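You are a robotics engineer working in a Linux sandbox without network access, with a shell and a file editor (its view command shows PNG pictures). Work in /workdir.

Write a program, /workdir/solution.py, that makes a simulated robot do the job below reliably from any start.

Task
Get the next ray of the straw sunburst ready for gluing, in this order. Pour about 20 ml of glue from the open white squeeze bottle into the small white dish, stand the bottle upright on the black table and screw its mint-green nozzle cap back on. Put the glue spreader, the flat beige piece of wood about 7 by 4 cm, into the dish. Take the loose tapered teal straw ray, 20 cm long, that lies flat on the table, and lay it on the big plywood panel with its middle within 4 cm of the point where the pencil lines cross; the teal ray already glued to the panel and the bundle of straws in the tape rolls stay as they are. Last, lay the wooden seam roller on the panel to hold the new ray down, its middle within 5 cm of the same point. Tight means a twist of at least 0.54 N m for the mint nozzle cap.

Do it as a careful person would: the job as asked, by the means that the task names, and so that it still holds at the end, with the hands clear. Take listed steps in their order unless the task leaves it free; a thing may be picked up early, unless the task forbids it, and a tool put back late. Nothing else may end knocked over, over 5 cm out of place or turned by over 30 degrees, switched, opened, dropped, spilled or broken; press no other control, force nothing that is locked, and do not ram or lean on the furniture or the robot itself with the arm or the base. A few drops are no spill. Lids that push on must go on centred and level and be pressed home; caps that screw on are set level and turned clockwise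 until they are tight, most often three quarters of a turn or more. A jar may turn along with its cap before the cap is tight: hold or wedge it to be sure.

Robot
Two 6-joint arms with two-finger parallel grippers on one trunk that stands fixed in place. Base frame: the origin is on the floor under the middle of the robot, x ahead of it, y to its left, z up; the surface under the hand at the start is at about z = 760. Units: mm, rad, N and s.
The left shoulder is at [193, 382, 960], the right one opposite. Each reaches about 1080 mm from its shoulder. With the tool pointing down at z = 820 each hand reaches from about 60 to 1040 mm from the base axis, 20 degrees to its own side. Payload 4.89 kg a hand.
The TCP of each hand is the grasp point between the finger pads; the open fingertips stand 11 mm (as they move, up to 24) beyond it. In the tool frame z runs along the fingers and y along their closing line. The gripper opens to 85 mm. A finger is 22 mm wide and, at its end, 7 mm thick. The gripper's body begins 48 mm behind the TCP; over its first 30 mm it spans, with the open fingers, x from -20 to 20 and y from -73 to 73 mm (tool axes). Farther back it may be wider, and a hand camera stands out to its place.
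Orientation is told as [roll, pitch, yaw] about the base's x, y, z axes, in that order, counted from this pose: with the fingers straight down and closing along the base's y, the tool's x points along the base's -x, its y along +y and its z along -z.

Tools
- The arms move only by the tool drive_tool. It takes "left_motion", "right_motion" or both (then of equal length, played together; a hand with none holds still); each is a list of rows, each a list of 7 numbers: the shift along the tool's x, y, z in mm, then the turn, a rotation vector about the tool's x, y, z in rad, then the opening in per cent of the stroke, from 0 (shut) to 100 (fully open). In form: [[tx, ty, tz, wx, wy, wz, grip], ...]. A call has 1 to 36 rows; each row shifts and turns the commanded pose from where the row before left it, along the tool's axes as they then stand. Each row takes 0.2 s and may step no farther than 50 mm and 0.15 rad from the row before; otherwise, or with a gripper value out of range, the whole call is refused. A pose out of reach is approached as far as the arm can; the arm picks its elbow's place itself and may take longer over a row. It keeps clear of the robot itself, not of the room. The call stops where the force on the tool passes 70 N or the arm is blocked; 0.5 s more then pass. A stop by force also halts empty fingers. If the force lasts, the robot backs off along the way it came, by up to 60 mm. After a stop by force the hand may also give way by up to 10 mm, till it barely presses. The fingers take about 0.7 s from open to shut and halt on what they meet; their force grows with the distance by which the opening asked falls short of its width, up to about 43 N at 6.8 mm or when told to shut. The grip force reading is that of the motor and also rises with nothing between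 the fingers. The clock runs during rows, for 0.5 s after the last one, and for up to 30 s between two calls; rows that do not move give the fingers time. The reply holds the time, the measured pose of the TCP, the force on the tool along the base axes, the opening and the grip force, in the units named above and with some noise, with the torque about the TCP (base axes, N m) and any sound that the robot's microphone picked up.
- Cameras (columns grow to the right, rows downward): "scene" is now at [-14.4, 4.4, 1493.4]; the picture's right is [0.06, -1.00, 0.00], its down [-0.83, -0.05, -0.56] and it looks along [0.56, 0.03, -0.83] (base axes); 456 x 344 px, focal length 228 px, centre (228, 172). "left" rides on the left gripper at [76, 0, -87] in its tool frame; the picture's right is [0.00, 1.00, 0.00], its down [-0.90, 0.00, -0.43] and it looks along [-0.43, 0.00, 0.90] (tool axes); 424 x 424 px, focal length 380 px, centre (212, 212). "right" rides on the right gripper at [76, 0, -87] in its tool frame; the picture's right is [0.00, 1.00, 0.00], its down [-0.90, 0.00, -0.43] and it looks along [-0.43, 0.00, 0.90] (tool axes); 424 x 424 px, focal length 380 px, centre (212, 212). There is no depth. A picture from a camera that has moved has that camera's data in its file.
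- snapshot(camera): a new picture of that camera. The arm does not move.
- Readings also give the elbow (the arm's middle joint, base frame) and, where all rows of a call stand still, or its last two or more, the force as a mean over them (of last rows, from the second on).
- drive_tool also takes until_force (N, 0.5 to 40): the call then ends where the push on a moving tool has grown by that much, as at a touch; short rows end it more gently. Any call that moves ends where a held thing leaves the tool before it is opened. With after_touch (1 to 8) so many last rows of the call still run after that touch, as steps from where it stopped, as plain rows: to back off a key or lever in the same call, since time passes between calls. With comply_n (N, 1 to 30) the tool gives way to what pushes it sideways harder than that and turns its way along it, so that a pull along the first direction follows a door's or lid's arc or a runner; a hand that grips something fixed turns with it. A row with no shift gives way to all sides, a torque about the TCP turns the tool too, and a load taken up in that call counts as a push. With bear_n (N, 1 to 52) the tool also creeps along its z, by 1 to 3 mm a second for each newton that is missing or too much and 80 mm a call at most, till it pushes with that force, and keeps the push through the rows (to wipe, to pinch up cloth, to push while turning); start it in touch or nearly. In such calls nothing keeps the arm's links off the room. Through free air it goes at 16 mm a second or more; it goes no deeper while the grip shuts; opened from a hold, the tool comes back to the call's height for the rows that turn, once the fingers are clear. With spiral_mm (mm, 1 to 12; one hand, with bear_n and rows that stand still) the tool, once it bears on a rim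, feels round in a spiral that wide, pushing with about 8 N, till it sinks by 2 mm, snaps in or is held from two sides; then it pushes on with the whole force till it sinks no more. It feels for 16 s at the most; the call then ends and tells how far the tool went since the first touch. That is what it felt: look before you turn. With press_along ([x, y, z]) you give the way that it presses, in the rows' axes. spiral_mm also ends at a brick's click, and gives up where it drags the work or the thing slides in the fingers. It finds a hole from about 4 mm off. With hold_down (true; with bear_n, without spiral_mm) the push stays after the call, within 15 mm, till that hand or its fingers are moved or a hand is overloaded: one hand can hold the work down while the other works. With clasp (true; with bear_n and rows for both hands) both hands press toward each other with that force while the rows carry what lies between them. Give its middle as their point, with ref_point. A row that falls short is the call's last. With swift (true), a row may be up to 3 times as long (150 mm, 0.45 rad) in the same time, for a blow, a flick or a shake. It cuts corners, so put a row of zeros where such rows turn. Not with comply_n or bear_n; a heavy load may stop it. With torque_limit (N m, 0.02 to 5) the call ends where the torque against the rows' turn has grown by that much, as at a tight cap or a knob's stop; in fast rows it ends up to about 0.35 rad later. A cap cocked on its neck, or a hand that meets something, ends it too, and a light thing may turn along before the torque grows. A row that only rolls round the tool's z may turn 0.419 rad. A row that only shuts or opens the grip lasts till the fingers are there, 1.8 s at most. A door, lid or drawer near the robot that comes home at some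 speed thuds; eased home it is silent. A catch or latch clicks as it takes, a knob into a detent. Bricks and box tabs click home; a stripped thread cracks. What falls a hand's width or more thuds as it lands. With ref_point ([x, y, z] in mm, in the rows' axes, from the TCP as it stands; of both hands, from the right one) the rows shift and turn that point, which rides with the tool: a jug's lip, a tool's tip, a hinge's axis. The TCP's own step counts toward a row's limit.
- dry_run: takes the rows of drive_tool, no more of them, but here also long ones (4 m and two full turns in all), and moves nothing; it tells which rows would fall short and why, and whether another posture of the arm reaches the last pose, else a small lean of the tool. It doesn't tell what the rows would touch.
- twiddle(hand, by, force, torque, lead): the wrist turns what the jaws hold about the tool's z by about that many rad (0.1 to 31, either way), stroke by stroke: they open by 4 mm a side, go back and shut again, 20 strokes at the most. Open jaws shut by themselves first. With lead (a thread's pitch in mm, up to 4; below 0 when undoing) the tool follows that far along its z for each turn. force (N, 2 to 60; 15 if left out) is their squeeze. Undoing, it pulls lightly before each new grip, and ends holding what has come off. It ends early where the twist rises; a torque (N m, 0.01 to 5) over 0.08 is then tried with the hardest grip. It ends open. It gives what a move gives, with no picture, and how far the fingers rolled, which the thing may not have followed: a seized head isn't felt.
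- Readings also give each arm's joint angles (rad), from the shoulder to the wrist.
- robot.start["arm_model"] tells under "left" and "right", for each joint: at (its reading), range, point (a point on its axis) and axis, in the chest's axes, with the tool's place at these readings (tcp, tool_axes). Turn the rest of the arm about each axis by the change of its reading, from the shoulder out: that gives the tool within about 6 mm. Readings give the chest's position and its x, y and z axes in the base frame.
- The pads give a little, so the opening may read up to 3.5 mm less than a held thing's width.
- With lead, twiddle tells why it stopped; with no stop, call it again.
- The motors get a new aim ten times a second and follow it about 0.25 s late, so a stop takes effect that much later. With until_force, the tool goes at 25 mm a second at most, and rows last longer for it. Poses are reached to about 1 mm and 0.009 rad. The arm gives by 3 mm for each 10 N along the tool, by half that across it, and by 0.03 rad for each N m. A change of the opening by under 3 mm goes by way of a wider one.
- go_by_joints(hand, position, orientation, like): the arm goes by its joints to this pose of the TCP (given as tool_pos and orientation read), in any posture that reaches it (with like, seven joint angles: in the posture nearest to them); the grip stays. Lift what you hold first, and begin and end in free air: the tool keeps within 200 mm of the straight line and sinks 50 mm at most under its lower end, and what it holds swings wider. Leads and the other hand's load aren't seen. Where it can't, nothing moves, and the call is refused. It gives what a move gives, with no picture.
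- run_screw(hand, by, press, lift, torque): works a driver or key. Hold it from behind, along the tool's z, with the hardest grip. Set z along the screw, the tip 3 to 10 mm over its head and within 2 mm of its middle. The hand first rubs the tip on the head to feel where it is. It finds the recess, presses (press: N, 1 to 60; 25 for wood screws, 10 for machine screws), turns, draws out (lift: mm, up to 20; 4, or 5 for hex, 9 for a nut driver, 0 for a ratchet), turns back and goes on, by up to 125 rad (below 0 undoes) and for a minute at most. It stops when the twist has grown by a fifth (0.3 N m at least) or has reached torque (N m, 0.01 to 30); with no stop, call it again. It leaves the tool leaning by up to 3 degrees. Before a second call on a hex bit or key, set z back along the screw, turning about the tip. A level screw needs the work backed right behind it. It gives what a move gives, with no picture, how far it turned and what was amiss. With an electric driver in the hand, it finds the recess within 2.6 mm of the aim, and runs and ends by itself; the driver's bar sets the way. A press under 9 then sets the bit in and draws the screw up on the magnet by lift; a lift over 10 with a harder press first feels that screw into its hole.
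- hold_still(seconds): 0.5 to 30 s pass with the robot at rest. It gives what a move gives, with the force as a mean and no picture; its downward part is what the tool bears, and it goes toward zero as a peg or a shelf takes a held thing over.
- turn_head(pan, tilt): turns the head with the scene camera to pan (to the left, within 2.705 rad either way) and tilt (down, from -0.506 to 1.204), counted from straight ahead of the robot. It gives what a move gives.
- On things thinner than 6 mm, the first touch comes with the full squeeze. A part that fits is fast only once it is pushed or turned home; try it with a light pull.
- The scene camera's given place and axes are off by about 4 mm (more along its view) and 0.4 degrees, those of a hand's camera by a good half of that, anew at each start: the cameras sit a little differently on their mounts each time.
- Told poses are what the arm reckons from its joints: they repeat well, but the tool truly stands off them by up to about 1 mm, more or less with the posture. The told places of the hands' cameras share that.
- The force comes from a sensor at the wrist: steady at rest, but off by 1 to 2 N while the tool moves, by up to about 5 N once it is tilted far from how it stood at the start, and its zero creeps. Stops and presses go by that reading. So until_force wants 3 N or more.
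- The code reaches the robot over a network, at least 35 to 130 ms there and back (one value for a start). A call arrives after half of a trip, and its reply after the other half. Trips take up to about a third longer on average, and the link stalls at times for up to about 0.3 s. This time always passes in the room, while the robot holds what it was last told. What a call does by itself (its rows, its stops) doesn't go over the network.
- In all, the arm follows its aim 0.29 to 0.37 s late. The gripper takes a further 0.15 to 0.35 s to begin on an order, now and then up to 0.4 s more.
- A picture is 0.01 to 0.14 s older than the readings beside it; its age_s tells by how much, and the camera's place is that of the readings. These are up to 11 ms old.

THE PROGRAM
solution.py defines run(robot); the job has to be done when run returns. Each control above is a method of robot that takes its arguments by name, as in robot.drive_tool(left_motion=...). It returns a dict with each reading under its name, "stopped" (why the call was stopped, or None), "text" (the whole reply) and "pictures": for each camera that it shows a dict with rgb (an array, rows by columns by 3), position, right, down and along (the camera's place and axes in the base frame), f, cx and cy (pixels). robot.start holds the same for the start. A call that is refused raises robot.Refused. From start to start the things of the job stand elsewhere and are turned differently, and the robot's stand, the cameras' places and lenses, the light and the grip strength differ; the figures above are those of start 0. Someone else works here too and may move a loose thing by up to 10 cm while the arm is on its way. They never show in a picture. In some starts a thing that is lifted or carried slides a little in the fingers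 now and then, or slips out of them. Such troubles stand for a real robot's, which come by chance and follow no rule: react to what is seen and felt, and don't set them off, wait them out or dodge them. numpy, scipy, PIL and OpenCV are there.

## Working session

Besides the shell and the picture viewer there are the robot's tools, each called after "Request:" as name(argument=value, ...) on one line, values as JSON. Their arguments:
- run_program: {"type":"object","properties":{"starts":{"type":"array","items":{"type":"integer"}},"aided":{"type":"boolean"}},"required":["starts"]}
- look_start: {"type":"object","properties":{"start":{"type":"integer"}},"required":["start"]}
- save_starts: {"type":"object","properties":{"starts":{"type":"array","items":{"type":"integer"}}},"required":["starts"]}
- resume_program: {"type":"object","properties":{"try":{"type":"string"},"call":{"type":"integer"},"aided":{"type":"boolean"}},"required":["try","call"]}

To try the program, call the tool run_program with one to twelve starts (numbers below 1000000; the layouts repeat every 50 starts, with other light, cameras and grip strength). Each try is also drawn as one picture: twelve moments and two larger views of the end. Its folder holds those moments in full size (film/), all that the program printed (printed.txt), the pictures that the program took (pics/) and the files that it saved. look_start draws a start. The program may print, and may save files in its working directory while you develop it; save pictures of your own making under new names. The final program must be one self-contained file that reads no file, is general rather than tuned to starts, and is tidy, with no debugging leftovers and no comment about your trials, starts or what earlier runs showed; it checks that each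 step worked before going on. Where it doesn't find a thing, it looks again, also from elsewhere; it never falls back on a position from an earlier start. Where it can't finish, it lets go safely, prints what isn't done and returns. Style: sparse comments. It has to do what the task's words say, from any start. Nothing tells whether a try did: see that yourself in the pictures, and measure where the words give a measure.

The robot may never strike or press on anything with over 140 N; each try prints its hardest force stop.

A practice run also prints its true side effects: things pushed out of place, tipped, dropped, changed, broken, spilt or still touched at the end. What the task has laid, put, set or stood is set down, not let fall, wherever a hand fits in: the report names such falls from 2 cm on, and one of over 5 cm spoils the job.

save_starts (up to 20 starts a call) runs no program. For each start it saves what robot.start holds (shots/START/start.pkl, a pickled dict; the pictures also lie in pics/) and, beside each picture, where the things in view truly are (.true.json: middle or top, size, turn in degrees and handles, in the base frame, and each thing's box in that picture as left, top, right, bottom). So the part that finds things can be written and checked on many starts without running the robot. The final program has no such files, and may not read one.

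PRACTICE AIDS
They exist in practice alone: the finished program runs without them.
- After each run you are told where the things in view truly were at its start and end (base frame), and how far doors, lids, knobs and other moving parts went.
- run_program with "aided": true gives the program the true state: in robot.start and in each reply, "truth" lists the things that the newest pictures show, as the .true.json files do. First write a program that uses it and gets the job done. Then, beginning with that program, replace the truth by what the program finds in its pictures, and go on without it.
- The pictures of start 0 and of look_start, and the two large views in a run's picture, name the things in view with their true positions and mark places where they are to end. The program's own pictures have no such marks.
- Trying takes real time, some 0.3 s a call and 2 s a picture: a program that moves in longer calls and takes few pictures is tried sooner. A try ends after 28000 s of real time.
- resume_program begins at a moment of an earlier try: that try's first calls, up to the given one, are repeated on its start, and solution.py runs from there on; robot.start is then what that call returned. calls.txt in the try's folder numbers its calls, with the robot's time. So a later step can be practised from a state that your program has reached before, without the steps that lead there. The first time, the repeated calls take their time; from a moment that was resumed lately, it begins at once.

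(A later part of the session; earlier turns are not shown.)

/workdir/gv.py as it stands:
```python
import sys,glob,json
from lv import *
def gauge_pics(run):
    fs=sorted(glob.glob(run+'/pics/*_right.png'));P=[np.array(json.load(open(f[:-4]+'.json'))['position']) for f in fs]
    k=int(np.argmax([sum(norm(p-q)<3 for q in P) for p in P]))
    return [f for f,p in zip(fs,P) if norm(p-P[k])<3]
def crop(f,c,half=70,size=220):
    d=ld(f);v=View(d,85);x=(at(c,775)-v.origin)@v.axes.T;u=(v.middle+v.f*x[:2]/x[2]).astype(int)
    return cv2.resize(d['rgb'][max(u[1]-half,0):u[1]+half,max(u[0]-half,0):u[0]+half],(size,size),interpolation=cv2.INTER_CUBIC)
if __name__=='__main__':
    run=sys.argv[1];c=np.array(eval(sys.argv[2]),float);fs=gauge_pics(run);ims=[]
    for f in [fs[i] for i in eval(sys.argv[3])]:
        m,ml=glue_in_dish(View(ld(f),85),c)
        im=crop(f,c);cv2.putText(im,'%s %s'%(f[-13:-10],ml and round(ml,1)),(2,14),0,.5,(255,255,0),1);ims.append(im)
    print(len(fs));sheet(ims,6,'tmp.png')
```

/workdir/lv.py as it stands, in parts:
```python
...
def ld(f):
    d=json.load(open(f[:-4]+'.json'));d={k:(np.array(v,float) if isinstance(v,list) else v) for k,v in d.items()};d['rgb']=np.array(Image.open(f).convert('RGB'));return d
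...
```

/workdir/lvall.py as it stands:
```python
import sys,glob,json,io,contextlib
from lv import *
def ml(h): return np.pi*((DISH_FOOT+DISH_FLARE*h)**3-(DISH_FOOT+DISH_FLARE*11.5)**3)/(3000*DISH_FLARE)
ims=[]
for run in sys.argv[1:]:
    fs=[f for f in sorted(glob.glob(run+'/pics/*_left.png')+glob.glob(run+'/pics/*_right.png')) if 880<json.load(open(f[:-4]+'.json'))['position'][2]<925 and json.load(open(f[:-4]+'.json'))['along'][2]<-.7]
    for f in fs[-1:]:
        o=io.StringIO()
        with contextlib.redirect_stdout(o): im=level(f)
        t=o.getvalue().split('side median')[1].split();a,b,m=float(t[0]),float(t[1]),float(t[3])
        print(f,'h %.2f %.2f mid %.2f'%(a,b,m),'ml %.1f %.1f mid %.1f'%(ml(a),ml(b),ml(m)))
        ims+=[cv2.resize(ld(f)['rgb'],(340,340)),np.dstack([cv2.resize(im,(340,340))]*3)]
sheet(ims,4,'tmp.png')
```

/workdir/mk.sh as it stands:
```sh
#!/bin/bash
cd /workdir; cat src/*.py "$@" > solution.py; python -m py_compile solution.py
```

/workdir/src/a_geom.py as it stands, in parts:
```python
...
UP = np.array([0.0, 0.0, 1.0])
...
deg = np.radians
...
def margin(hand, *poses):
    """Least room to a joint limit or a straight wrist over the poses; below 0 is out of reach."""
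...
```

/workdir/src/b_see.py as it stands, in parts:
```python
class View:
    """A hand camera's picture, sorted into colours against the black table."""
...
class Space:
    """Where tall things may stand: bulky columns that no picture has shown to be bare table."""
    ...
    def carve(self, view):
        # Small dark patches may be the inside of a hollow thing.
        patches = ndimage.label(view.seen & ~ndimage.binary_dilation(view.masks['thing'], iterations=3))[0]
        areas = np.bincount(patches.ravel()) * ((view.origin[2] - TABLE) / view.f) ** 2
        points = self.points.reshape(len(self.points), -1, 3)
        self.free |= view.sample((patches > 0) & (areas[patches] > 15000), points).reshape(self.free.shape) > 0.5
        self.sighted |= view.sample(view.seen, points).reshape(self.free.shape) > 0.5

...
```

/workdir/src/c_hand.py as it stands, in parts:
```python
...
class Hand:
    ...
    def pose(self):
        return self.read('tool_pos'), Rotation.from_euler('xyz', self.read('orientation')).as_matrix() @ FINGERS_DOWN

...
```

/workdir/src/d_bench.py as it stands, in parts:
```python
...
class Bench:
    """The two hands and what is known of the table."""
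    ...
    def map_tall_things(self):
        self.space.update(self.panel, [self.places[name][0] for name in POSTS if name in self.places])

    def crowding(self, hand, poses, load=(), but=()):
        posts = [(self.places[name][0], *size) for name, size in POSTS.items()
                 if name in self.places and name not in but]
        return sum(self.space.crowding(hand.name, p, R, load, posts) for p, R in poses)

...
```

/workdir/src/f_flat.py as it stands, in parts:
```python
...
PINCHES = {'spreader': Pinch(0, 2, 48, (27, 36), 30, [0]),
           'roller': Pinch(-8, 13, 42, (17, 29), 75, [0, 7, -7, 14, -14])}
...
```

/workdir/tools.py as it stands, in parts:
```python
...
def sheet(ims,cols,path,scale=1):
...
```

Request:
run_program(starts=[212,84,96,88,91,74,60,52])

```text
start 212: the program ran to its end; ended at 212 s after 82 calls; force stops 0; side effects: none; picture: runs/029_start212/film.png
truly, at the start (base frame, mm): white glue bottle middle [565.0, 805.0, 833.0], turned 21.0 degrees; white glue dish middle [659.0, 629.0, 774.0], turned 98.0 degrees; black work table top [710.0, 250.0, 760.0], turned 90.0 degrees; veneer glue spreader middle [765.0, 610.0, 762.0], turned 129.0 degrees; cut teal ray middle [550.0, -80.0, 760.0], its own corners [[650.0, -84.0, 760.0], [450.0, -71.0, 760.0], [450.0, -80.0, 760.0], [650.0, -85.0, 760.0]], 100% lying open; pencilled plywood panel middle [649.0, 249.0, 765.0], turned 135.0 degrees; wooden seam roller middle [730.0, 59.0, 773.0], turned 135.0 degrees; veneer slip middle [534.0, 34.0, 760.0], turned 92.0 degrees; mint nozzle cap middle [460.0, 470.0, 786.0], turned 90.0 degrees; seam roller wheel middle [688.0, 8.0, 775.0], turned to -1.4 degrees (shut 0.0, open 360.0); masking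 tape roll middle [606.0, 490.0, 814.0], turned -70.0 degrees; masking tape roll middle [606.0, 489.0, 778.0], turned 160.0 degrees; masking tape roll middle [800.0, -60.0, 886.0], turned 70.0 degrees; masking tape roll middle [801.0, -57.0, 850.0], turned -30.0 degrees; straw sliver middle [625.0, 496.0, 761.0], its own corners [[637.0, 474.0, 760.0], [619.0, 521.0, 760.0], [613.0, 518.0, 760.0], [631.0, 472.0, 760.0]], 100% lying open; red glue brush middle [520.0, 725.0, 764.0], turned 6.0 degrees
truly, at the end (base frame, mm): white glue bottle middle [569.0, 802.0, 833.0], turned 15.0 degrees; white glue dish middle [659.0, 629.0, 774.0], turned 98.0 degrees; black work table top [710.0, 250.0, 760.0], turned 90.0 degrees; veneer glue spreader middle [765.0, 610.0, 762.0], turned 129.0 degrees; cut teal ray middle [550.0, -80.0, 760.0], its own corners [[650.0, -84.0, 760.0], [450.0, -71.0, 760.0], [450.0, -80.0, 760.0], [650.0, -85.0, 760.0]], 100% lying open; pencilled plywood panel middle [649.0, 249.0, 765.0], turned 135.0 degrees; wooden seam roller middle [730.0, 59.0, 773.0], turned 135.0 degrees; mint nozzle cap middle [460.0, 470.0, 786.0], turned 90.0 degrees; masking tape roll middle [606.0, 490.0, 814.0], turned -70.0 degrees; red glue brush middle [520.0, 725.0, 764.0], turned 6.0 degrees; press hand wheel middle [541.0, 985.0, 1016.0], turned to 0.0 degrees (shut 0.0, open 2088.0); masking tape roll middle [606.0, 489.0, 778.0], turned 160.0 degrees
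truly, parts that move: seam roller wheel turns from 0 (shut) to 360 (open) degrees: -1.4 at the start, -1.4 to -1.4 on the way, -1.4 at the end; press hand wheel turns from 0 (shut) to 2088 (open) degrees: 0 at the start, 0 to 0 on the way, 0 at the end; press platen slides from 0 (shut) to 58 (open) mm: 0 at the start, 0 to 0 on the way, 0 at the end
Trouble: the right hand did not get through: stopped in row 36 (left hand): the arm was blocked (arm near the other arm); the commanded pose is now the measured one.
Trouble: the right hand did not get through: out of reach.
Trouble: the left hand did not get through: out of reach.
Trouble: the left hand did not get through: out of reach.
Not done: pour the glue and stand the bottle; screw the cap on; put the spreader in the dish; lay the ray; lay the roller on the ray.

start 84: the program ran to its end; ended at 542 s after 306 calls; force stops 0; side effects: none; picture: runs/029_start84/film.png
truly, at the start (base frame, mm): white glue bottle middle [508.0, 543.0, 833.0], turned -159.0 degrees; white glue dish middle [720.0, 550.0, 774.0], turned 90.0 degrees; black work table top [760.0, 150.0, 760.0], turned 90.0 degrees; veneer glue spreader middle [814.0, 532.0, 762.0], turned -7.0 degrees; cut teal ray middle [600.0, -180.0, 760.0], its own corners [[700.0, -184.0, 760.0], [500.0, -171.0, 760.0], [500.0, -180.0, 760.0], [700.0, -185.0, 760.0]], 100% lying open; pencilled plywood panel middle [699.0, 149.0, 765.0], turned 135.0 degrees; wooden seam roller middle [622.0, -139.0, 773.0], turned -98.0 degrees; veneer slip middle [584.0, -66.0, 760.0], turned 92.0 degrees; seam roller wheel middle [688.0, -142.0, 775.0], turned to -1.4 degrees (shut 0.0, open 360.0); masking tape roll middle [850.0, -160.0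, 886.0], turned 70.0 degrees; mint nozzle cap middle [510.0, 370.0, 786.0], turned 90.0 degrees; red glue brush middle [570.0, 625.0, 764.0], turned 6.0 degrees; masking tape roll middle [851.0, -158.0, 850.0], turned -30.0 degrees; long teal straw middle [877.0, -150.0, 884.0], its own corners [[823.0, -142.0, 760.0], [944.0, -167.0, 1001.0], [944.0, -159.0, 1001.0], [823.0, -134.0, 761.0]], 82% lying open; long teal straw middle [884.0, -163.0, 892.0], its own corners [[814.0, -151.0, 760.0], [972.0, -187.0, 1011.0], [974.0, -179.0, 1011.0], [816.0, -143.0, 760.0]], 93% lying open; white straightedge middle [672.0, 280.0, 773.0], turned 90.0 degrees
truly, at the end (base frame, mm): white glue bottle middle [498.0, 215.0, 833.0], turned 137.0 degrees; white glue dish middle [720.0, 550.0, 774.0], turned 90.0 degrees; black work table top [760.0, 150.0, 760.0], turned 90.0 degrees; cut teal ray middle [709.0, 143.0, 769.0], its own corners [[775.0, 218.0, 769.0], [647.0, 64.0, 769.0], [640.0, 70.0, 769.0], [774.0, 219.0, 769.0]], 100% lying open; pencilled plywood panel middle [699.0, 149.0, 765.0], turned 135.0 degrees; wooden seam roller middle [710.0, 133.0, 783.0], turned -43.0 degrees; mint nozzle cap middle [498.0, 215.0, 919.0], turned -8.0 degrees; seam roller wheel middle [751.0, 186.0, 784.0], turned to -8.6 degrees (shut 0.0, open 360.0); white straightedge middle [672.0, 280.0, 773.0], turned 90.0 degrees; masking tape roll middle [656.0, 390.0, 814.0], turned -70.0 degrees; masking tape roll middle [656.0, 389.0, 778.0], turned 160.0 degrees; masking tape roll middle [850.0, -160.0, 886.0], turned 70.0 degrees; long teal straw middle [877.0, -150.0, 884.0], its own corners [[823.0, -142.0, 760.0], [944.0, -167.0, 1001.0], [944.0, -159.0, 1001.0], [823.0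, -134.0, 761.0]], 82% lying open; masking tape roll middle [851.0, -158.0, 850.0], turned -30.0 degrees; long teal straw middle [884.0, -163.0, 892.0], its own corners [[814.0, -151.0, 760.0], [972.0, -187.0, 1011.0], [974.0, -179.0, 1011.0], [816.0, -143.0, 760.0]], 93% lying open; masking tape roll middle [849.0, -162.0, 814.0], turned -130.0 degrees
truly, parts that move: seam roller wheel turns from 0 (shut) to 360 (open) degrees: -1.4 at the start, -9 to -1.4 on the way, -8.6 at the end; press platen slides from 0 (shut) to 58 (open) mm: 0 at the start, 0 to 0 on the way, 0 at the end; press hand wheel turns from 0 (shut) to 2088 (open) degrees: 0 at the start, 0 to 0 on the way, 0 at the end
   [199] STOP stopped in row 4 (left hand): the held thing left the tool; the commanded pose is now the measured one
Trouble: the left hand did not get through: stopped in row 4 (left hand): the held thing left the tool; the commanded pose is now the measured one.
All done.

start 96: the program ran to its end; ended at 431 s after 245 calls; force stops 0; side effects: none; picture: runs/029_start96/film.png
truly, at the start (base frame, mm): white glue bottle middle [492.0, 563.0, 833.0], turned 18.0 degrees; white glue dish middle [801.0, 612.0, 774.0], turned -32.0 degrees; black work table top [760.0, 200.0, 760.0], turned 90.0 degrees; veneer glue spreader middle [877.0, 462.0, 762.0], turned -4.0 degrees; cut teal ray middle [600.0, -130.0, 760.0], its own corners [[700.0, -134.0, 760.0], [500.0, -121.0, 760.0], [500.0, -130.0, 760.0], [700.0, -135.0, 760.0]], 100% lying open; pencilled plywood panel middle [699.0, 199.0, 765.0], turned 135.0 degrees; wooden seam roller middle [584.0, -79.0, 773.0], turned -97.0 degrees; mint nozzle cap middle [510.0, 420.0, 786.0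], turned 90.0 degrees; masking tape roll middle [656.0, 440.0, 814.0], turned -70.0 degrees; red glue brush middle [570.0, 675.0, 764.0], turned 6.0 degrees; masking tape roll middle [656.0, 439.0, 778.0], turned 160.0 degrees; veneer slip middle [584.0, -16.0, 760.0], turned 92.0 degrees; seam roller wheel middle [650.0, -82.0, 775.0], turned to -1.4 degrees (shut 0.0, open 360.0); white straightedge middle [672.0, 330.0, 773.0], turned 90.0 degrees
truly, at the end (base frame, mm): white glue bottle middle [502.0, 265.0, 833.0], turned -8.0 degrees; white glue dish middle [799.0, 613.0, 774.0], turned -30.0 degrees; black work table top [760.0, 200.0, 760.0], turned 90.0 degrees; cut teal ray middle [690.0, 210.0, 769.0], its own corners [[754.0, 287.0, 769.0], [629.0, 131.0, 769.0], [622.0, 137.0, 769.0], [753.0, 287.0, 769.0]], 100% lying open; pencilled plywood panel middle [699.0, 199.0, 765.0], turned 135.0 degrees; wooden seam roller middle [687.0, 197.0, 783.0], turned -40.0 degrees; mint nozzle cap middle [502.0, 265.0, 919.0], turned 8.0 degrees; seam roller wheel middle [725.0, 251.0, 784.0], turned to -2.7 degrees (shut 0.0, open 360.0); white straightedge middle [672.0, 330.0, 773.0], turned 90.0 degrees; masking tape roll middle [656.0, 440.0, 814.0], turned -70.0 degrees; masking tape roll middle [656.0, 439.0, 778.0], turned 160.0 degrees; masking tape roll middle [850.0, -110.0, 886.0], turned 70.0 degrees; long teal straw middle [877.0, -100.0, 884.0], its own corners [[823.0, -92.0, 760.0], [944.0, -117.0, 1001.0], [944.0, -109.0, 1001.0], [823.0, -84.0, 761.0]], 82% lying open; masking tape roll middle [851.0, -108.0, 850.0], turned -30.0 degrees; long teal straw middle [884.0, -113.0, 892.0], its own corners [[814.0, -101.0, 760.0], [972.0, -137.0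, 1011.0], [974.0, -129.0, 1011.0], [816.0, -93.0, 760.0]], 93% lying open; masking tape roll middle [849.0, -112.0, 814.0], turned -130.0 degrees
truly, parts that move: seam roller wheel turns from 0 (shut) to 360 (open) degrees: -1.4 at the start, -2.8 to -1.4 on the way, -2.7 at the end; press platen slides from 0 (shut) to 58 (open) mm: 0 at the start, 0 to 0 on the way, 0 at the end; press hand wheel turns from 0 (shut) to 2088 (open) degrees: 0 at the start, 0 to 0 on the way, 0 at the end
All done.

start 88: the program ran to its end; ended at 482 s after 262 calls; force stops 0; side effects: none; picture: runs/029_start88/film.png
truly, at the start (base frame, mm): white glue bottle middle [524.0, 595.0, 833.0], turned -137.0 degrees; white glue dish middle [720.0, 650.0, 774.0], turned 90.0 degrees; black work table top [760.0, 250.0, 760.0], turned 90.0 degrees; veneer glue spreader middle [835.0, 617.0, 762.0], turned -178.0 degrees; cut teal ray middle [600.0, -80.0, 760.0], its own corners [[700.0, -84.0, 760.0], [500.0, -71.0, 760.0], [500.0, -80.0, 760.0], [700.0, -85.0, 760.0]], 100% lying open; pencilled plywood panel middle [699.0, 249.0, 765.0], turned 135.0 degrees; wooden seam roller middle [976.0, 144.0, 773.0], turned 2.0 degrees; veneer slip middle [584.0, 34.0, 760.0], turned 92.0 degrees; mint nozzle cap middle [510.0, 470.0, 786.0], turned 90.0 degrees; masking tape roll middle [850.0, -60.0, 886.0], turned 70.0 degrees; masking tape roll middle [656.0, 490.0, 814.0], turned -70.0 degrees; masking tape roll middle [851.0, -58.0, 850.0], turned -30.0 degrees; long teal straw middle [877.0, -50.0, 884.0], its own corners [[823.0, -42.0, 760.0], [944.0, -67.0, 1001.0], [944.0, -59.0, 1001.0], [823.0, -34.0, 761.0]], 82% lying open; long teal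 straw middle [875.0, -82.0, 889.0], its own corners [[814.0, -70.0, 761.0], [949.0, -109.0, 1008.0], [952.0, -101.0, 1008.0], [817.0, -62.0, 760.0]], 91% lying open; long teal straw middle [884.0, -63.0, 892.0], its own corners [[814.0, -51.0, 760.0], [972.0, -87.0, 1011.0], [974.0, -79.0, 1011.0], [816.0, -43.0, 760.0]], 93% lying open; long teal straw middle [891.0, -75.0, 896.0], its own corners [[813.0, -60.0, 760.0], [997.0, -107.0, 1009.0], [1000.0, -99.0, 1009.0], [815.0, -52.0, 760.0]], 100% lying open
truly, at the end (base frame, mm): white glue bottle middle [503.0, 314.0, 833.0], turned -175.0 degrees; white glue dish middle [720.0, 650.0, 774.0], turned 90.0 degrees; black work table top [760.0, 250.0, 760.0], turned 90.0 degrees; veneer glue spreader middle [720.0, 650.0, 775.0], turned 180.0 degrees; cut teal ray middle [704.0, 245.0, 769.0], its own corners [[763.0, 327.0, 769.0], [642.0, 167.0, 769.0], [649.0, 162.0, 769.0], [764.0, 326.0, 769.0]], 100% lying open; pencilled plywood panel middle [699.0, 249.0, 765.0], turned 135.0 degrees; wooden seam roller middle [713.0, 240.0, 783.0], turned -33.0 degrees; mint nozzle cap middle [503.0, 314.0, 919.0], turned 11.0 degrees; seam roller wheel middle [744.0, 299.0, 784.0], turned to -9.2 degrees (shut 0.0, open 360.0); white straightedge middle [672.0, 380.0, 773.0], turned 90.0 degrees; masking tape roll middle [656.0, 490.0, 814.0], turned -70.0 degrees; masking tape roll middle [656.0, 489.0, 778.0], turned 160.0 degrees; masking tape roll middle [850.0, -60.0, 886.0], turned 70.0 degrees; long teal straw middle [877.0, -50.0, 884.0], its own corners [[823.0, -42.0, 760.0], [944.0, -67.0, 1001.0], [944.0, -59.0, 1001.0], [823.0, -34.0, 761.0]], 82% lying open; masking tape roll middle [851.0, -58.0,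 850.0], turned -30.0 degrees; long teal straw middle [884.0, -63.0, 892.0], its own corners [[814.0, -51.0, 760.0], [972.0, -87.0, 1011.0], [974.0, -79.0, 1011.0], [816.0, -43.0, 760.0]], 93% lying open
truly, parts that move: press hand wheel turns from 0 (shut) to 2088 (open) degrees: 0 at the start, 0 to 0 on the way, 0 at the end; press platen slides from 0 (shut) to 58 (open) mm: 0 at the start, 0 to 0 on the way, 0 at the end; seam roller wheel turns from 0 (shut) to 360 (open) degrees: -1.4 at the start, -9.2 to -1.4 on the way, -9.2 at the end
   [241] STOP stopped in row 1 (left hand): the held thing left the tool; the commanded pose is now the measured one
Trouble: the left hand did not get through: stopped in row 1 (left hand): the held thing left the tool; the commanded pose is now the measured one.
All done.

start 91: the program ran to its end; ended at 482 s after 257 calls; force stops 0; side effects: none; picture: runs/029_start91/film.png
truly, at the start (base frame, mm): white glue bottle middle [470.0, 606.0, 833.0], turned 68.0 degrees; white glue dish middle [738.0, 672.0, 774.0], turned -65.0 degrees; black work table top [710.0, 250.0, 760.0], turned 90.0 degrees; veneer glue spreader middle [766.0, 569.0, 762.0], turned 167.0 degrees; cut teal ray middle [550.0, -80.0, 760.0], its own corners [[650.0, -84.0, 760.0], [450.0, -71.0, 760.0], [450.0, -80.0, 760.0], [650.0, -85.0, 760.0]], 100% lying open; pencilled plywood panel middle [649.0, 249.0, 765.0], turned 135.0 degrees; wooden seam roller middle [963.0, 130.0, 773.0], turned 48.0 degrees; press platen middle [535.0, 985.0, 858.0], slid to 0.0 (shut 0.0, open 58.0); red glue brush middle [520.0, 725.0, 764.0], turned 6.0 degrees; veneer slip middle [534.0, 34.0, 760.0], turned 92.0 degrees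; masking tape roll middle [800.0, -60.0, 886.0], turned 70.0 degrees; long teal straw middle [827.0, -50.0, 884.0], its own corners [[773.0, -42.0, 760.0], [894.0, -67.0, 1001.0], [894.0, -59.0, 1001.0], [773.0, -34.0, 761.0]], 82% lying open; masking tape roll middle [801.0, -58.0, 850.0], turned -30.0 degrees; long teal straw middle [825.0, -82.0, 889.0], its own corners [[764.0, -70.0, 761.0], [899.0, -109.0, 1008.0], [902.0, -101.0, 1008.0], [767.0, -62.0, 760.0]], 91% lying open; long teal straw middle [834.0, -63.0, 892.0], its own corners [[764.0, -51.0, 760.0], [922.0, -87.0, 1011.0], [924.0, -79.0, 1011.0], [766.0, -43.0, 760.0]], 93% lying open
truly, at the end (base frame, mm): white glue bottle middle [454.0, 313.0, 833.0], turned 34.0 degrees; white glue dish middle [738.0, 672.0, 774.0], turned -65.0 degrees; black work table top [710.0, 250.0, 760.0], turned 90.0 degrees; veneer glue spreader middle [738.0, 672.0, 775.0], turned 0.0 degrees; cut teal ray middle [633.0, 267.0, 769.0], its own corners [[694.0, 347.0, 769.0], [569.0, 191.0, 769.0], [576.0, 185.0, 769.0], [695.0, 346.0, 769.0]], 100% lying open; pencilled plywood panel middle [649.0, 249.0, 765.0], turned 135.0 degrees; wooden seam roller middle [632.0, 258.0, 783.0], turned -39.0 degrees; mint nozzle cap middle [454.0, 313.0, 919.0], turned 20.0 degrees; seam roller wheel middle [670.0, 313.0, 784.0], turned to -2.7 degrees (shut 0.0, open 360.0); white straightedge middle [622.0, 380.0, 773.0], turned 90.0 degrees; masking tape roll middle [606.0, 490.0, 814.0], turned -70.0 degrees; masking tape roll middle [606.0, 489.0, 778.0], turned 160.0 degrees; masking tape roll middle [800.0, -60.0, 886.0], turned 70.0 degrees; long teal straw middle [827.0, -50.0, 884.0], its own corners [[773.0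, -42.0, 760.0], [894.0, -67.0, 1001.0], [894.0, -59.0, 1001.0], [773.0, -34.0, 761.0]], 82% lying open; masking tape roll middle [801.0, -58.0, 850.0], turned -30.0 degrees; long teal straw middle [834.0, -63.0, 892.0], its own corners [[764.0, -51.0, 760.0], [922.0, -87.0, 1011.0], [924.0, -79.0, 1011.0], [766.0, -43.0, 760.0]], 93% lying open
truly, parts that move: press platen slides from 0 (shut) to 58 (open) mm: 0 at the start, 0 to 0 on the way, 0 at the end; press hand wheel turns from 0 (shut) to 2088 (open) degrees: 0 at the start, 0 to 0 on the way, 0 at the end; seam roller wheel turns from 0 (shut) to 360 (open) degrees: -1.4 at the start, -3 to -0.7 on the way, -2.7 at the end
All done.

start 74: the program ran to its end; ended at 455 s after 261 calls; force stops 0; side effects: none; picture: runs/029_start74/film.png
truly, at the start (base frame, mm): white glue bottle middle [538.0, 448.0, 833.0], turned 167.0 degrees; white glue dish middle [851.0, 558.0, 774.0], turned -94.0 degrees; black work table top [810.0, 150.0, 760.0], turned 90.0 degrees; veneer glue spreader middle [874.0, 430.0, 762.0], turned -124.0 degrees; cut teal ray middle [650.0, -180.0, 760.0], its own corners [[750.0, -184.0, 760.0], [550.0, -171.0, 760.0], [550.0, -180.0, 760.0], [750.0, -185.0, 760.0]], 100% lying open; pencilled plywood panel middle [749.0, 149.0, 765.0], turned 135.0 degrees; wooden seam roller middle [830.0, -41.0, 773.0], turned 135.0 degrees; masking tape roll middle [706.0, 390.0, 814.0], turned -70.0 degrees; mint nozzle cap middle [560.0, 370.0, 786.0], turned 90.0 degrees; straw sliver middle [704.0, 389.0, 787.0], its own corners [[724.0, 356.0, 760.0], [682.0, 418.0, 817.0], [685.0, 420.0, 817.0], [727.0, 358.0, 760.0]], 100% lying open; masking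 tape roll middle [706.0, 389.0, 778.0], turned 160.0 degrees; straw sliver middle [725.0, 396.0, 761.0], its own corners [[737.0, 374.0, 760.0], [719.0, 420.0, 760.0], [714.0, 418.0, 760.0], [731.0, 372.0, 760.0]], 100% lying open; red glue brush middle [620.0, 625.0, 764.0], turned 6.0 degrees; white straightedge middle [722.0, 280.0, 773.0], turned 90.0 degrees; veneer slip middle [634.0, -66.0, 760.0], turned 92.0 degrees; press hand wheel middle [641.0, 885.0, 1016.0], turned to 0.0 degrees (shut 0.0, open 2088.0)
truly, at the end (base frame, mm): white glue bottle middle [551.0, 213.0, 833.0], turned 95.0 degrees; white glue dish middle [851.0, 558.0, 774.0], turned -94.0 degrees; black work table top [810.0, 150.0, 760.0], turned 90.0 degrees; cut teal ray middle [746.0, 147.0, 769.0], its own corners [[809.0, 225.0, 769.0], [679.0, 72.0, 769.0], [686.0, 67.0, 769.0], [810.0, 224.0, 769.0]], 100% lying open; pencilled plywood panel middle [749.0, 149.0, 765.0], turned 135.0 degrees; wooden seam roller middle [754.0, 148.0, 783.0], turned -40.0 degrees; mint nozzle cap middle [551.0, 213.0, 919.0], turned -6.0 degrees; seam roller wheel middle [791.0, 203.0, 784.0], turned to -1.3 degrees (shut 0.0, open 360.0); white straightedge middle [722.0, 280.0, 773.0], turned 90.0 degrees; masking tape roll middle [706.0, 390.0, 814.0], turned -70.0 degrees; masking tape roll middle [706.0, 389.0, 778.0], turned 160.0 degrees; masking tape roll middle [900.0, -160.0, 886.0], turned 70.0 degrees; long teal straw middle [927.0, -150.0, 884.0], its own corners [[873.0, -142.0, 760.0], [994.0, -167.0, 1001.0], [994.0, -159.0, 1001.0], [873.0, -134.0, 761.0]], 82% lying open; masking tape roll middle [901.0, -158.0, 850.0], turned -30.0 degrees; long teal straw middle [934.0,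 -163.0, 892.0], its own corners [[864.0, -151.0, 760.0], [1022.0, -187.0, 1011.0], [1024.0, -179.0, 1011.0], [866.0, -143.0, 760.0]], 93% lying open; masking tape roll middle [899.0, -162.0, 814.0], turned -130.0 degrees
truly, parts that move: press hand wheel turns from 0 (shut) to 2088 (open) degrees: 0 at the start, 0 to 0 on the way, 0 at the end; press platen slides from 0 (shut) to 58 (open) mm: 0 at the start, 0 to 0 on the way, 0 at the end; seam roller wheel turns from 0 (shut) to 360 (open) degrees: -1.4 at the start, -1.5 to -1.3 on the way, -1.3 at the end
All done.

start 60: the program ran to its end; ended at 733 s after 352 calls; force stops 0; side effects: none; picture: runs/029_start60/film.png
truly, at the start (base frame, mm): white glue bottle middle [441.0, 594.0, 833.0], turned 74.0 degrees; white glue dish middle [704.0, 655.0, 774.0], turned 120.0 degrees; black work table top [710.0, 250.0, 760.0], turned 90.0 degrees; veneer glue spreader middle [783.0, 544.0, 762.0], turned -19.0 degrees; cut teal ray middle [550.0, -80.0, 760.0], its own corners [[650.0, -84.0, 760.0], [450.0, -71.0, 760.0], [450.0, -80.0, 760.0], [650.0, -85.0, 760.0]], 100% lying open; pencilled plywood panel middle [649.0, 249.0, 765.0], turned 135.0 degrees; wooden seam roller middle [730.0, 59.0, 773.0], turned 135.0 degrees; veneer slip middle [534.0, 34.0, 760.0], turned 92.0 degrees; masking tape roll middle [800.0, -60.0, 886.0], turned 70.0 degrees; seam roller wheel middle [688.0, 8.0, 775.0], turned to -1.4 degrees (shut 0.0, open 360.0); long teal straw middle [827.0, -50.0, 884.0], its own corners [[773.0, -42.0, 760.0], [894.0, -67.0, 1001.0], [894.0, -59.0, 1001.0], [773.0, -34.0, 761.0]], 82% lying open; masking tape roll middle [801.0, -58.0, 850.0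], turned -30.0 degrees; long teal straw middle [834.0, -63.0, 892.0], its own corners [[764.0, -51.0, 760.0], [922.0, -87.0, 1011.0], [924.0, -79.0, 1011.0], [766.0, -43.0, 760.0]], 93% lying open; long teal straw middle [825.0, -82.0, 889.0], its own corners [[764.0, -70.0, 761.0], [899.0, -109.0, 1008.0], [902.0, -101.0, 1008.0], [767.0, -62.0, 760.0]], 91% lying open; long teal straw middle [828.0, -83.0, 892.0], its own corners [[764.0, -71.0, 761.0], [905.0, -111.0, 1013.0], [908.0, -103.0, 1012.0], [767.0, -63.0, 760.0]], 88% lying open; long teal straw middle [841.0, -75.0, 896.0], its own corners [[763.0, -60.0, 760.0], [947.0, -107.0, 1009.0], [950.0, -99.0, 1009.0], [765.0, -52.0, 760.0]], 100% lying open
truly, at the end (base frame, mm): white glue bottle middle [453.0, 307.0, 833.0], turned 2.0 degrees; white glue dish middle [704.0, 655.0, 774.0], turned 120.0 degrees; black work table top [710.0, 250.0, 760.0], turned 90.0 degrees; veneer glue spreader middle [704.0, 655.0, 775.0], turned 180.0 degrees; cut teal ray middle [653.0, 238.0, 769.0], its own corners [[713.0, 318.0, 769.0], [597.0, 155.0, 769.0], [590.0, 160.0, 769.0], [712.0, 318.0, 769.0]], 100% lying open; pencilled plywood panel middle [649.0, 249.0, 765.0], turned 135.0 degrees; wooden seam roller middle [730.0, 59.0, 773.0], turned 135.0 degrees; mint nozzle cap middle [453.0, 307.0, 919.0], turned 25.0 degrees; masking tape roll middle [606.0, 490.0, 814.0], turned -70.0 degrees; masking tape roll middle [606.0, 489.0, 778.0], turned 160.0 degrees
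truly, parts that move: seam roller wheel turns from 0 (shut) to 360 (open) degrees: -1.4 at the start, -1.4 to -1.4 on the way, -1.4 at the end; press platen slides from 0 (shut) to 58 (open) mm: 0 at the start, 0 to 0 on the way, 0 at the end; press hand wheel turns from 0 (shut) to 2088 (open) degrees: 0 at the start, 0 to 0 on the way, 0 at the end
Trouble: the roller could not be picked up.
Trouble: the roller could not be picked up.
Trouble: the roller could not be picked up.
Trouble: the roller could not be picked up.
Not done: lay the roller on the ray.

start 52: the program ran to its end; ended at 461 s after 252 calls; force stops 0; side effects: none; picture: runs/029_start52/film.png
truly, at the start (base frame, mm): white glue bottle middle [614.0, 620.0, 833.0], turned -49.0 degrees; white glue dish middle [727.0, 635.0, 774.0], turned -89.0 degrees; black work table top [810.0, 250.0, 760.0], turned 90.0 degrees; veneer glue spreader middle [850.0, 575.0, 762.0], turned -90.0 degrees; cut teal ray middle [650.0, -80.0, 760.0], its own corners [[750.0, -84.0, 760.0], [550.0, -71.0, 760.0], [550.0, -80.0, 760.0], [750.0, -85.0, 760.0]], 100% lying open; pencilled plywood panel middle [749.0, 249.0, 765.0], turned 135.0 degrees; wooden seam roller middle [830.0, 59.0, 773.0], turned 135.0 degrees; mint nozzle cap middle [560.0, 470.0, 786.0], turned 90.0 degrees; veneer slip middle [634.0, 34.0, 760.0], turned 92.0 degrees; masking tape roll middle [706.0, 490.0, 814.0], turned -70.0 degrees
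truly, at the end (base frame, mm): white glue bottle middle [555.0, 314.0, 833.0], turned -158.0 degrees; white glue dish middle [727.0, 635.0, 774.0], turned -89.0 degrees; black work table top [810.0, 250.0, 760.0], turned 90.0 degrees; veneer glue spreader middle [727.0, 635.0, 776.0], turned -180.0 degrees; cut teal ray middle [760.0, 244.0, 769.0], its own corners [[828.0, 317.0, 769.0], [689.0, 173.0, 769.0], [696.0, 167.0, 769.0], [829.0, 317.0, 769.0]], 100% lying open; pencilled plywood panel middle [749.0, 249.0, 765.0], turned 135.0 degrees; wooden seam roller middle [762.0, 257.0, 783.0], turned 136.0 degrees; mint nozzle cap middle [555.0, 314.0, 919.0], turned -4.0 degrees; seam roller wheel middle [720.0, 205.0, 784.0], turned to -0.3 degrees (shut 0.0, open 360.0); white straightedge middle [722.0, 380.0, 773.0], turned 90.0 degrees; masking tape roll middle [706.0, 490.0, 814.0], turned -70.0 degrees; masking tape roll middle [706.0, 489.0, 778.0], turned 160.0 degrees; masking tape roll middle [900.0, -60.0, 886.0], turned 70.0 degrees; long teal straw middle [927.0, -50.0, 884.0], its own corners [[873.0, -42.0, 760.0], [994.0, -67.0, 1001.0], [994.0, -59.0, 1001.0], [873.0, -34.0, 761.0]], 82% lying open; masking tape roll middle [901.0, -58.0, 850.0], turned -30.0 degrees; long teal straw middle [934.0, -63.0, 892.0], its own corners [[864.0, -51.0, 760.0], [1022.0, -87.0, 1011.0], [1024.0, -79.0, 1011.0], [866.0, -43.0, 760.0]], 93% lying open
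truly, parts that move: press platen slides from 0 (shut) to 58 (open) mm: 0 at the start, 0 to 0 on the way, 0 at the end; press hand wheel turns from 0 (shut) to 2088 (open) degrees: 0 at the start, 0 to 0 on the way, 0 at the end; seam roller wheel turns from 0 (shut) to 360 (open) degrees: -1.4 at the start, -1.8 to -0.3 on the way, -0.3 at the end
All done.
```

```bash
cd /workdir; cut -c1-230 runs/029_start212/log.txt | sed -n 4,22p; echo ======; grep -n "match ray" runs/029_start60/log.txt | tail -1; tail -62 runs/029_start60/log.txt | cut -c1-150 | head -26
```

```text
   match dish 0.96 [660.66 632.43] 0
   match bottle 0.98 [564.16 807.26] 0
  [26 t73] left.reaches [] -> True [ 526.3  778.5 1089.8] 85.3
   plan reach the bottle 1.44 cost 75
   match bottle 0.98 [568.16 802.76] 0
  [30 t84] left.grip [0] -> 70.5 [566.2 803.3 801. ] 70.5
   [32] STOP stopped in row 36 (left hand): the arm was blocked (arm near the other arm); the commanded pose is now the measured one
   [32] SHORT  arm can: row 36 (row 36: the arm would meet the other arm; short by 17.0 mm and 0.017 rad) right joints allow a turn about the tool's z of: [1.396, -2.793] chest position: [-0.4, 0.5, 960.0] chest axes: [[1.0, 0.000
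Trouble: the right hand did not get through: stopped in row 36 (left hand): the arm was blocked (arm near the other arm); the commanded pose is now the measured one.
   plan carry it (-0.002 -180 0) cost 378
  [34 t101] left.feel [] -> True [566.6 802.1 801.4] 69.9
  [35 t102] left.grip [85.0] -> 85.3 [566.5 802.2 801.4] 85.3
  [39 t112] right.grip [85.0] -> 85.3 [ 525.9  361.9 1101.5] 85.3
   match dish 0.96 [660.66 632.43] 0
   match bottle 0.98 [566.66 805.76] 0
  [45 t124] left.reaches [] -> True [ 528.1  773.2 1089.4] 85.3
   plan reach the bottle 1.44 cost 72
   match bottle 0.98 [570.16 800.76] 0
  [49 t135] left.grip [0] -> 69.9 [567.5 801.1 801.8] 69.9
======
67:   match ray 0.92 [452.4  -93.56] 1
   match roller 0.76 [718.67  35.39] 226
   match roller 0.95 [734.67  54.06] 226
   plan move the roller (left (0 0.628 0) 1) cost 53
   match roller 0.76 [718.67  35.39] 226
Trouble: the roller could not be picked up.
  [261 t505] left.grip [85.0] -> 84.6 [794.7 116.1 881.6] 84.6
  [265 t515] right.grip [85.0] -> 85.0 [ 348.8 -479.  1139.2] 85.0
   match roller 0.94 [734.67  54.06] 226
   plan move the roller (left (0 0.628 0) 1) cost 53
   match roller 0.76 [720.    36.72] 226
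   match roller 0.94 [734.67  54.06] 226
   plan move the roller (left (0 0.628 0) 1) cost 53
   match roller 0.76 [718.67  35.39] 226
   match roller 0.94 [734.67  54.06] 226
   plan move the roller (left (0 0.628 0) 1) cost 53
   match roller 0.76 [718.67  35.39] 226
   match roller 0.94 [734.67  54.06] 226
   plan move the roller (left (0 0.628 0) 1) cost 53
   match roller 0.76 [720.    36.72] 226
   match roller 0.95 [734.67  54.06] 226
   plan move the roller (left (0 0.628 0) 1) cost 53
   match roller 0.76 [718.67  35.39] 226
Trouble: the roller could not be picked up.
  [290 t578] left.grip [85.0] -> 84.6 [795.5 115.9 881.7] 84.6
  [294 t588] right.grip [85.0] -> 85.0 [ 349.  -478.9 1139.1] 85.0
   match roller 0.94 [734.67  54.06] 226
```

```bash
cd /workdir; ./mk.sh; python3 lvall.py runs/029_start{84,96,88,91,74,52,60}; for s in 84 88; do echo == $s; grep -B4 -A12 "^Trouble" runs/029_start$s/log.txt | cut -c1-130; done; echo == 96; grep -A14 "match spreader" runs/029_start96/log.txt | cut -c1-130 | head -14
```

```text
runs/029_start84/pics/259_left.png h 13.72 15.30 mid 16.60 ml 9.6 16.7 mid 22.9
runs/029_start96/pics/219_left.png h 12.97 16.02 mid 16.62 ml 6.3 20.1 mid 23.0
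runs/029_start88/pics/219_left.png h 10.32 16.05 mid 16.15 ml -4.8 20.3 mid 20.7
runs/029_start91/pics/230_left.png h 10.62 15.80 mid 15.80 ml -3.6 19.1 mid 19.1
runs/029_start74/pics/236_left.png h 16.45 16.45 mid 16.55 ml 22.2 22.2 mid 22.6
runs/029_start52/pics/226_left.png h 11.37 16.45 mid 16.42 ml -0.5 22.2 mid 22.0
runs/029_start60/pics/226_left.png h 10.32 15.65 mid 15.72 ml -4.8 18.4 mid 18.7
== 84
   match spreader 0.97 [815. 535.] 174
  [196 t323] left.feel [] -> True [814.8 535.5 780.9] 48.0
  [198 t326] left.grip [0] -> 31.6 [814.7 535.3 784.3] 31.6
   [199] STOP stopped in row 4 (left hand): the held thing left the tool; the commanded pose is now the measured one
Trouble: the left hand did not get through: stopped in row 4 (left hand): the held thing left the tool; the commanded pose is now 
  [200 t329] left.grip [16.0] -> 16.0 [814.5 535.4 825.2] 16.0
  [204 t337] right.grip [85.0] -> 84.8 [ 350.9 -481.4 1137.7] 84.8
   match dish 0.98 [720.79 553.68] 0
   match spreader 0.97 [813. 528.] 172
   plan move the spreader (left (3.14 0 0) 2) cost 0
   match spreader 0.96 [813. 527.] 174
  [212 t350] left.feel [] -> True [813.  527.1 780.8] 48.4
  [214 t352] left.grip [0] -> 0.0 [813.  527.2 783.5] 0.0
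  [215 t354] left.grip [48] -> 48.4 [812.9 526.5 783.7] 48.4
   match spreader 0.98 [829. 602.] 172
   plan move the spreader (left (0 0 0) 0) cost 8
   match spreader 0.96 [827. 595.] 172
== 88
  [237 t431] left.feel [] -> True [971.6 147.6 789.2] 42.0
  [239 t433] left.grip [0] -> 24.8 [971.6 147.6 789.6] 24.8
   plan carry it (-0.659 0 0) cost 0
   [241] STOP stopped in row 1 (left hand): the held thing left the tool; the commanded pose is now the measured one
Trouble: the left hand did not get through: stopped in row 1 (left hand): the held thing left the tool; the commanded pose is now 
  [242 t437] left.grip [16.0] -> 16.1 [971.7 147.4 831.3] 16.1
  [246 t447] right.grip [85.0] -> 84.8 [ 348.4 -478.7 1137.8] 84.8
   match roller 0.93 [977.73 142.12] 93
   plan move the roller (left (0 -0.419 -0.122) 0) cost 56
   match roller 0.89 [976.4  146.12] 93
  [252 t462] left.feel [] -> True [974.6 144.8 789.2] 42.4
  [254 t465] left.grip [0] -> 25.2 [975.6 144.5 789.9] 25.2
   plan carry it (-0.68 0 0) cost 0
  [257 t473] left.feel [] -> True [708.8 246.4 798.9] 25.2
  [258 t474] left.grip [38] -> 37.9 [707.8 246.2 798.9] 37.9
   match 0.92 [709.34 238.77] 57
All done.
== 96
   match spreader 0.97 [880.34 464.17] -4
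   plan move the spreader (left (0 0 0) 0) cost 0
   match spreader 0.97 [879.34 464.17] -4
  [186 t310] left.feel [] -> True [878.6 464.7 781.9] 48.5
  [188 t312] left.grip [0] -> 31.6 [878.8 464.6 784.8] 31.6
   plan carry it (0.068 0 0) cost 0
   rim [804.72 613.25] 1.00
   held [804.78 615.46] [804.78 615.46 805.2 ]
  [193 t320] left.grip [44] -> 44.4 [804.2 613.3 804.5] 44.4
   match spreader 0.48 [842.78 614.46] 87
   match roller 0.92 [588.38 -72.91] 353
   match ray 0.96 [ 600.3  -131.43] 357
   match ray 0.93 [ 599.3  -130.43] -3
  [209 t351] right.feel [] -> True [ 575.8 -129.9  784.9] 0.0
```

```bash
cd /workdir; grep -h "plan move the roller" runs/02[379]_*/log.txt | sort | uniq -c | sort -rn | cut -c1-90; grep -h "held \[" runs/02[379]_*/log.txt; ls runs/029_start60/pics/*.png | tail -4; ls runs/029_start60/map*; python3 - <<'EOF'
from lv import *
import glob
fs=sorted(glob.glob('runs/029_start60/pics/*.png'))[-2:];ims=[]
for f in fs:
    d=ld(f);v=View(d,85);ims+=[d['rgb'],(np.dstack([v.masks['wood'],v.masks['wood'],~v.seen])*255).astype(np.uint8)]
m=np.array(Image.open(sorted(glob.glob('runs/029_start60/map*'))[0]).convert('RGB'));ims.append(cv2.resize(m,(424,212)))
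m=np.array(Image.open('runs/029_start60/map6.png').convert('RGB'));ims.append(cv2.resize(m,(424,212)))
ims=[np.pad(i,((0,424-len(i)),(0,0),(0,0))) for i in ims]
sheet(ims,3,'tmp.png')
EOF
```

```text
     19    plan move the roller (left (0 0.628 0) 1) cost 53
      7    plan move the roller (left (0 0 0) 0) cost 0
      2    plan move the roller (left (0 -0.419 -0.122) 0) cost 56
      1    plan move the roller (left (3.14 0.628 0.122) 0) cost 73
      1    plan move the roller (left (3.14 0 0) 0) cost 0
      1    plan move the roller (left (0 0.628 0) 1) cost 54
      1    plan move the roller (left (0 0.419 0.122) 1) cost 115
      1    plan move the roller (left (0 0 0) 0) cost 27
      1    plan move the roller (left (0 -0.209 0) 0) cost 15
   held [759.46 574.9 ] [759.45 576.85 805.8 ]
   held [716.18 621.54] [717.54 620.04 806.4 ]
   held [800.03 646.49] [797.98 646.34 806.6 ]
   held [719.03 618.06] [718.18 618.41 805.9 ]
   held [778.27 534.04] [779.12 535.39 805.7 ]
   held [642.78 529.6 ] [640.71 532.64 805.4 ]
   held [731.19 631.93] [727.59 633.53 806.  ]
   held [705.75 656.88] [704.74 655.59 805.3 ]
   held [846.64 559.84] [847.79 558.95 806.8 ]
   held [721.29 555.23] [720.79 553.68 807.8 ]
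   held [725.99 647.85] [725.09 648.6  805.7 ]
   held [736.65 675.54] [736.65 674.09 805.3 ]
   held [804.78 615.46] [804.78 615.46 805.2 ]
runs/029_start60/pics/384_left.png
runs/029_start60/pics/386_left.png
runs/029_start60/pics/389_left.png
runs/029_start60/pics/392_left.png
runs/029_start60/map1.png
runs/029_start60/map10.png
runs/029_start60/map11.png
runs/029_start60/map12.png
runs/029_start60/map13.png
runs/029_start60/map14.png
runs/029_start60/map15.png
runs/029_start60/map16.png
runs/029_start60/map17.png
runs/029_start60/map18.png
runs/029_start60/map19.png
runs/029_start60/map2.png
runs/029_start60/map20.png
runs/029_start60/map21.png
runs/029_start60/map22.png
runs/029_start60/map23.png
runs/029_start60/map24.png
runs/029_start60/map3.png
runs/029_start60/map4.png
runs/029_start60/map5.png
runs/029_start60/map6.png
runs/029_start60/map7.png
runs/029_start60/map8.png
runs/029_start60/map9.png
```

View /workdir/tmp.png

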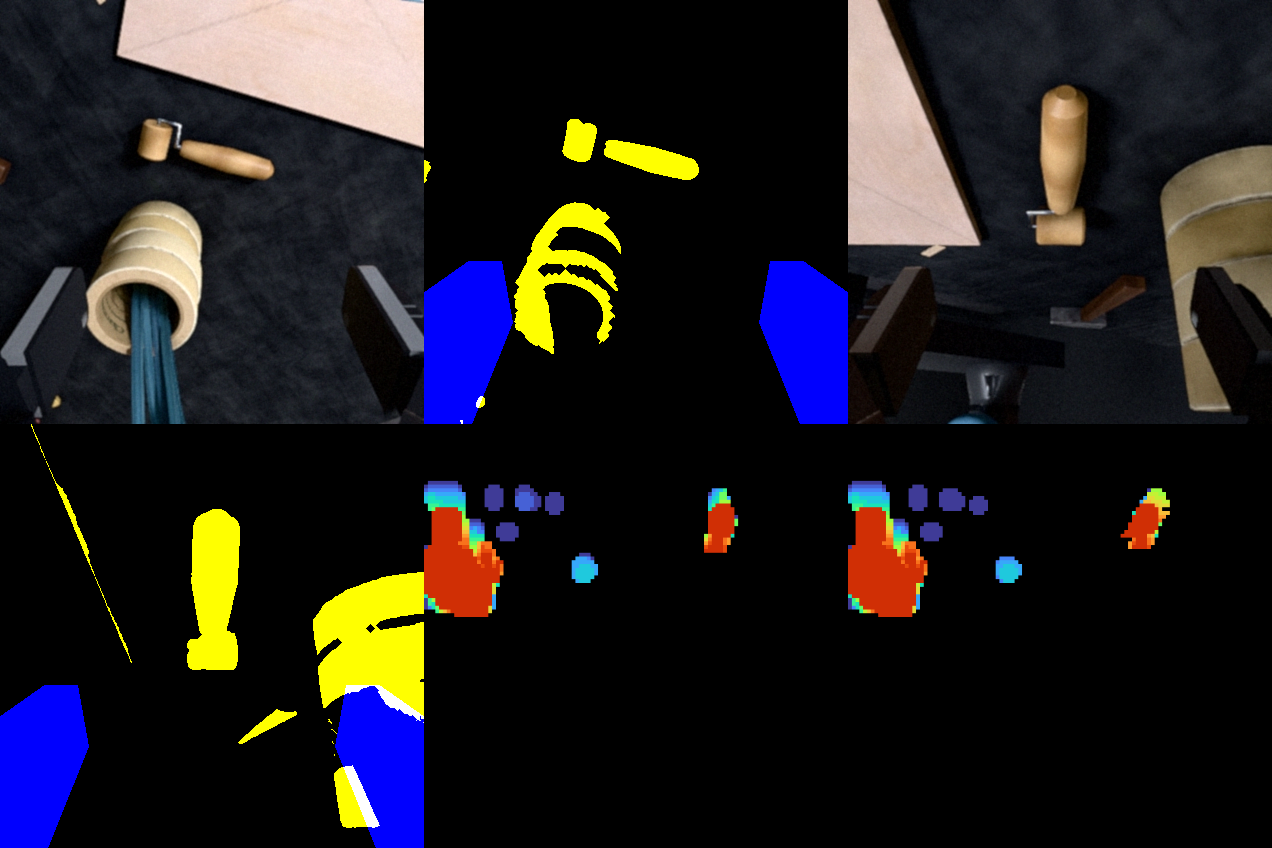

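```bash
cd /workdir; cat > pl.py <<'EOF'
from lv import *
import glob,types
run='runs/029_start60';sp=Space()
fs=sorted(glob.glob(run+'/pics/*.png'));fs=[f for f in fs if 'scene' not in f and '/000' not in f]
from gv import gauge_pics
g=set(gauge_pics(run))
for f in fs:
    d=ld(f)
    if f not in g and d['position'][2]>1040 and int(f.split('/')[-1][:3])<275: sp.carve(View(d,85))
b=Bench.__new__(Bench);b.space=sp;b.panel=(np.array([649,249.]),deg(45))
b.places={'bottle':(np.array([453,307.]),0),'dish':(np.array([704,655.]),0)};b.map_tall_things()
h=(sp.clearance==0).sum(2)
print('   ',' '.join('%4d'%(-550+15*j) for j in range(26,42)))
for i in range(24,38): print(350+15*i,' '.join('%4d'%(15*h[i,j]+20 if h[i,j] else 0) for j in range(26,42)))
H=types.SimpleNamespace(name='left');P=PINCHES['roller']
for flip in (0,np.pi):
  for lean in deg([0,12,24,36,-12]):
    o=[]
    for xy,a in((np.array([734.67,54]),deg(226)),(np.array([655,241.]),deg(53)),(np.array([655,241.]),deg(233))):
        p,R=P.pose(xy,a,flip,lean,0);poses=[(p,R),(p+45*UP,R),(p-120*R[:,2],R)]
        o+=['%.2f/%.0f'%(margin('left',*poses),b.crowding(H,poses))]
    print(round(flip),round(np.degrees(lean)),o)
EOF
python3 pl.py
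```

```text
    -160 -145 -130 -115 -100  -85  -70  -55  -40  -25  -10    5   20   35   50   65
710    0    0    0    0    0  215  230  260  260  260  245  215    0    0    0    0
725    0    0    0    0    0  215  230  260  260  260  230    0    0    0    0    0
740    0    0    0    0  110  200  215  260  260  260  260  260  260  260    0    0
755    0    0    0    0  170  260  260  260  260  260  260  260  260    0    0    0
770    0    0    0    0  260  260  260  260  260  260  260  260    0    0    0    0
785    0    0    0  140  260  260  260  260  260  260  260  260    0    0    0    0
800    0    0    0  230  260  260  260  260  260  260  260    0    0    0    0    0
815    0    0  215  215  260  260  260  260  260  260  260    0    0    0    0    0
830    0  200  200  200  260  260  260  260  260  260  110    0    0    0    0    0
845    0    0    0  200  260  260  260  260  260  260    0    0    0    0    0    0
860    0  185  185  185  200  260  260  260  260    0    0    0    0    0    0    0
875    0  170  170  185  185  185  200  200   80    0    0    0    0    0    0    0
890    0    0  170  170  170  185  185   80    0    0    0    0    0    0    0    0
905    0    0  155  155  170  170  170    0    0    0    0    0    0    0    0    0
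0 0 ['1.03/371', '1.03/0', '0.90/0']
0 12 ['0.93/123', '0.84/0', '0.79/0']
0 24 ['0.82/49', '0.63/13', '0.67/0']
0 36 ['0.62/16', '0.42/41', '0.54/0']
0 -12 ['0.83/455', '1.13/0', '0.84/0']
3 0 ['1.03/426', '0.92/0', '1.03/0']
3 12 ['0.83/437', '0.81/0', '0.84/0']
3 24 ['0.63/534', '0.69/0', '0.64/10']
3 36 ['0.41/411', '0.56/0', '0.42/43']
3 -12 ['1.00/141', '0.84/0', '1.15/0']
```

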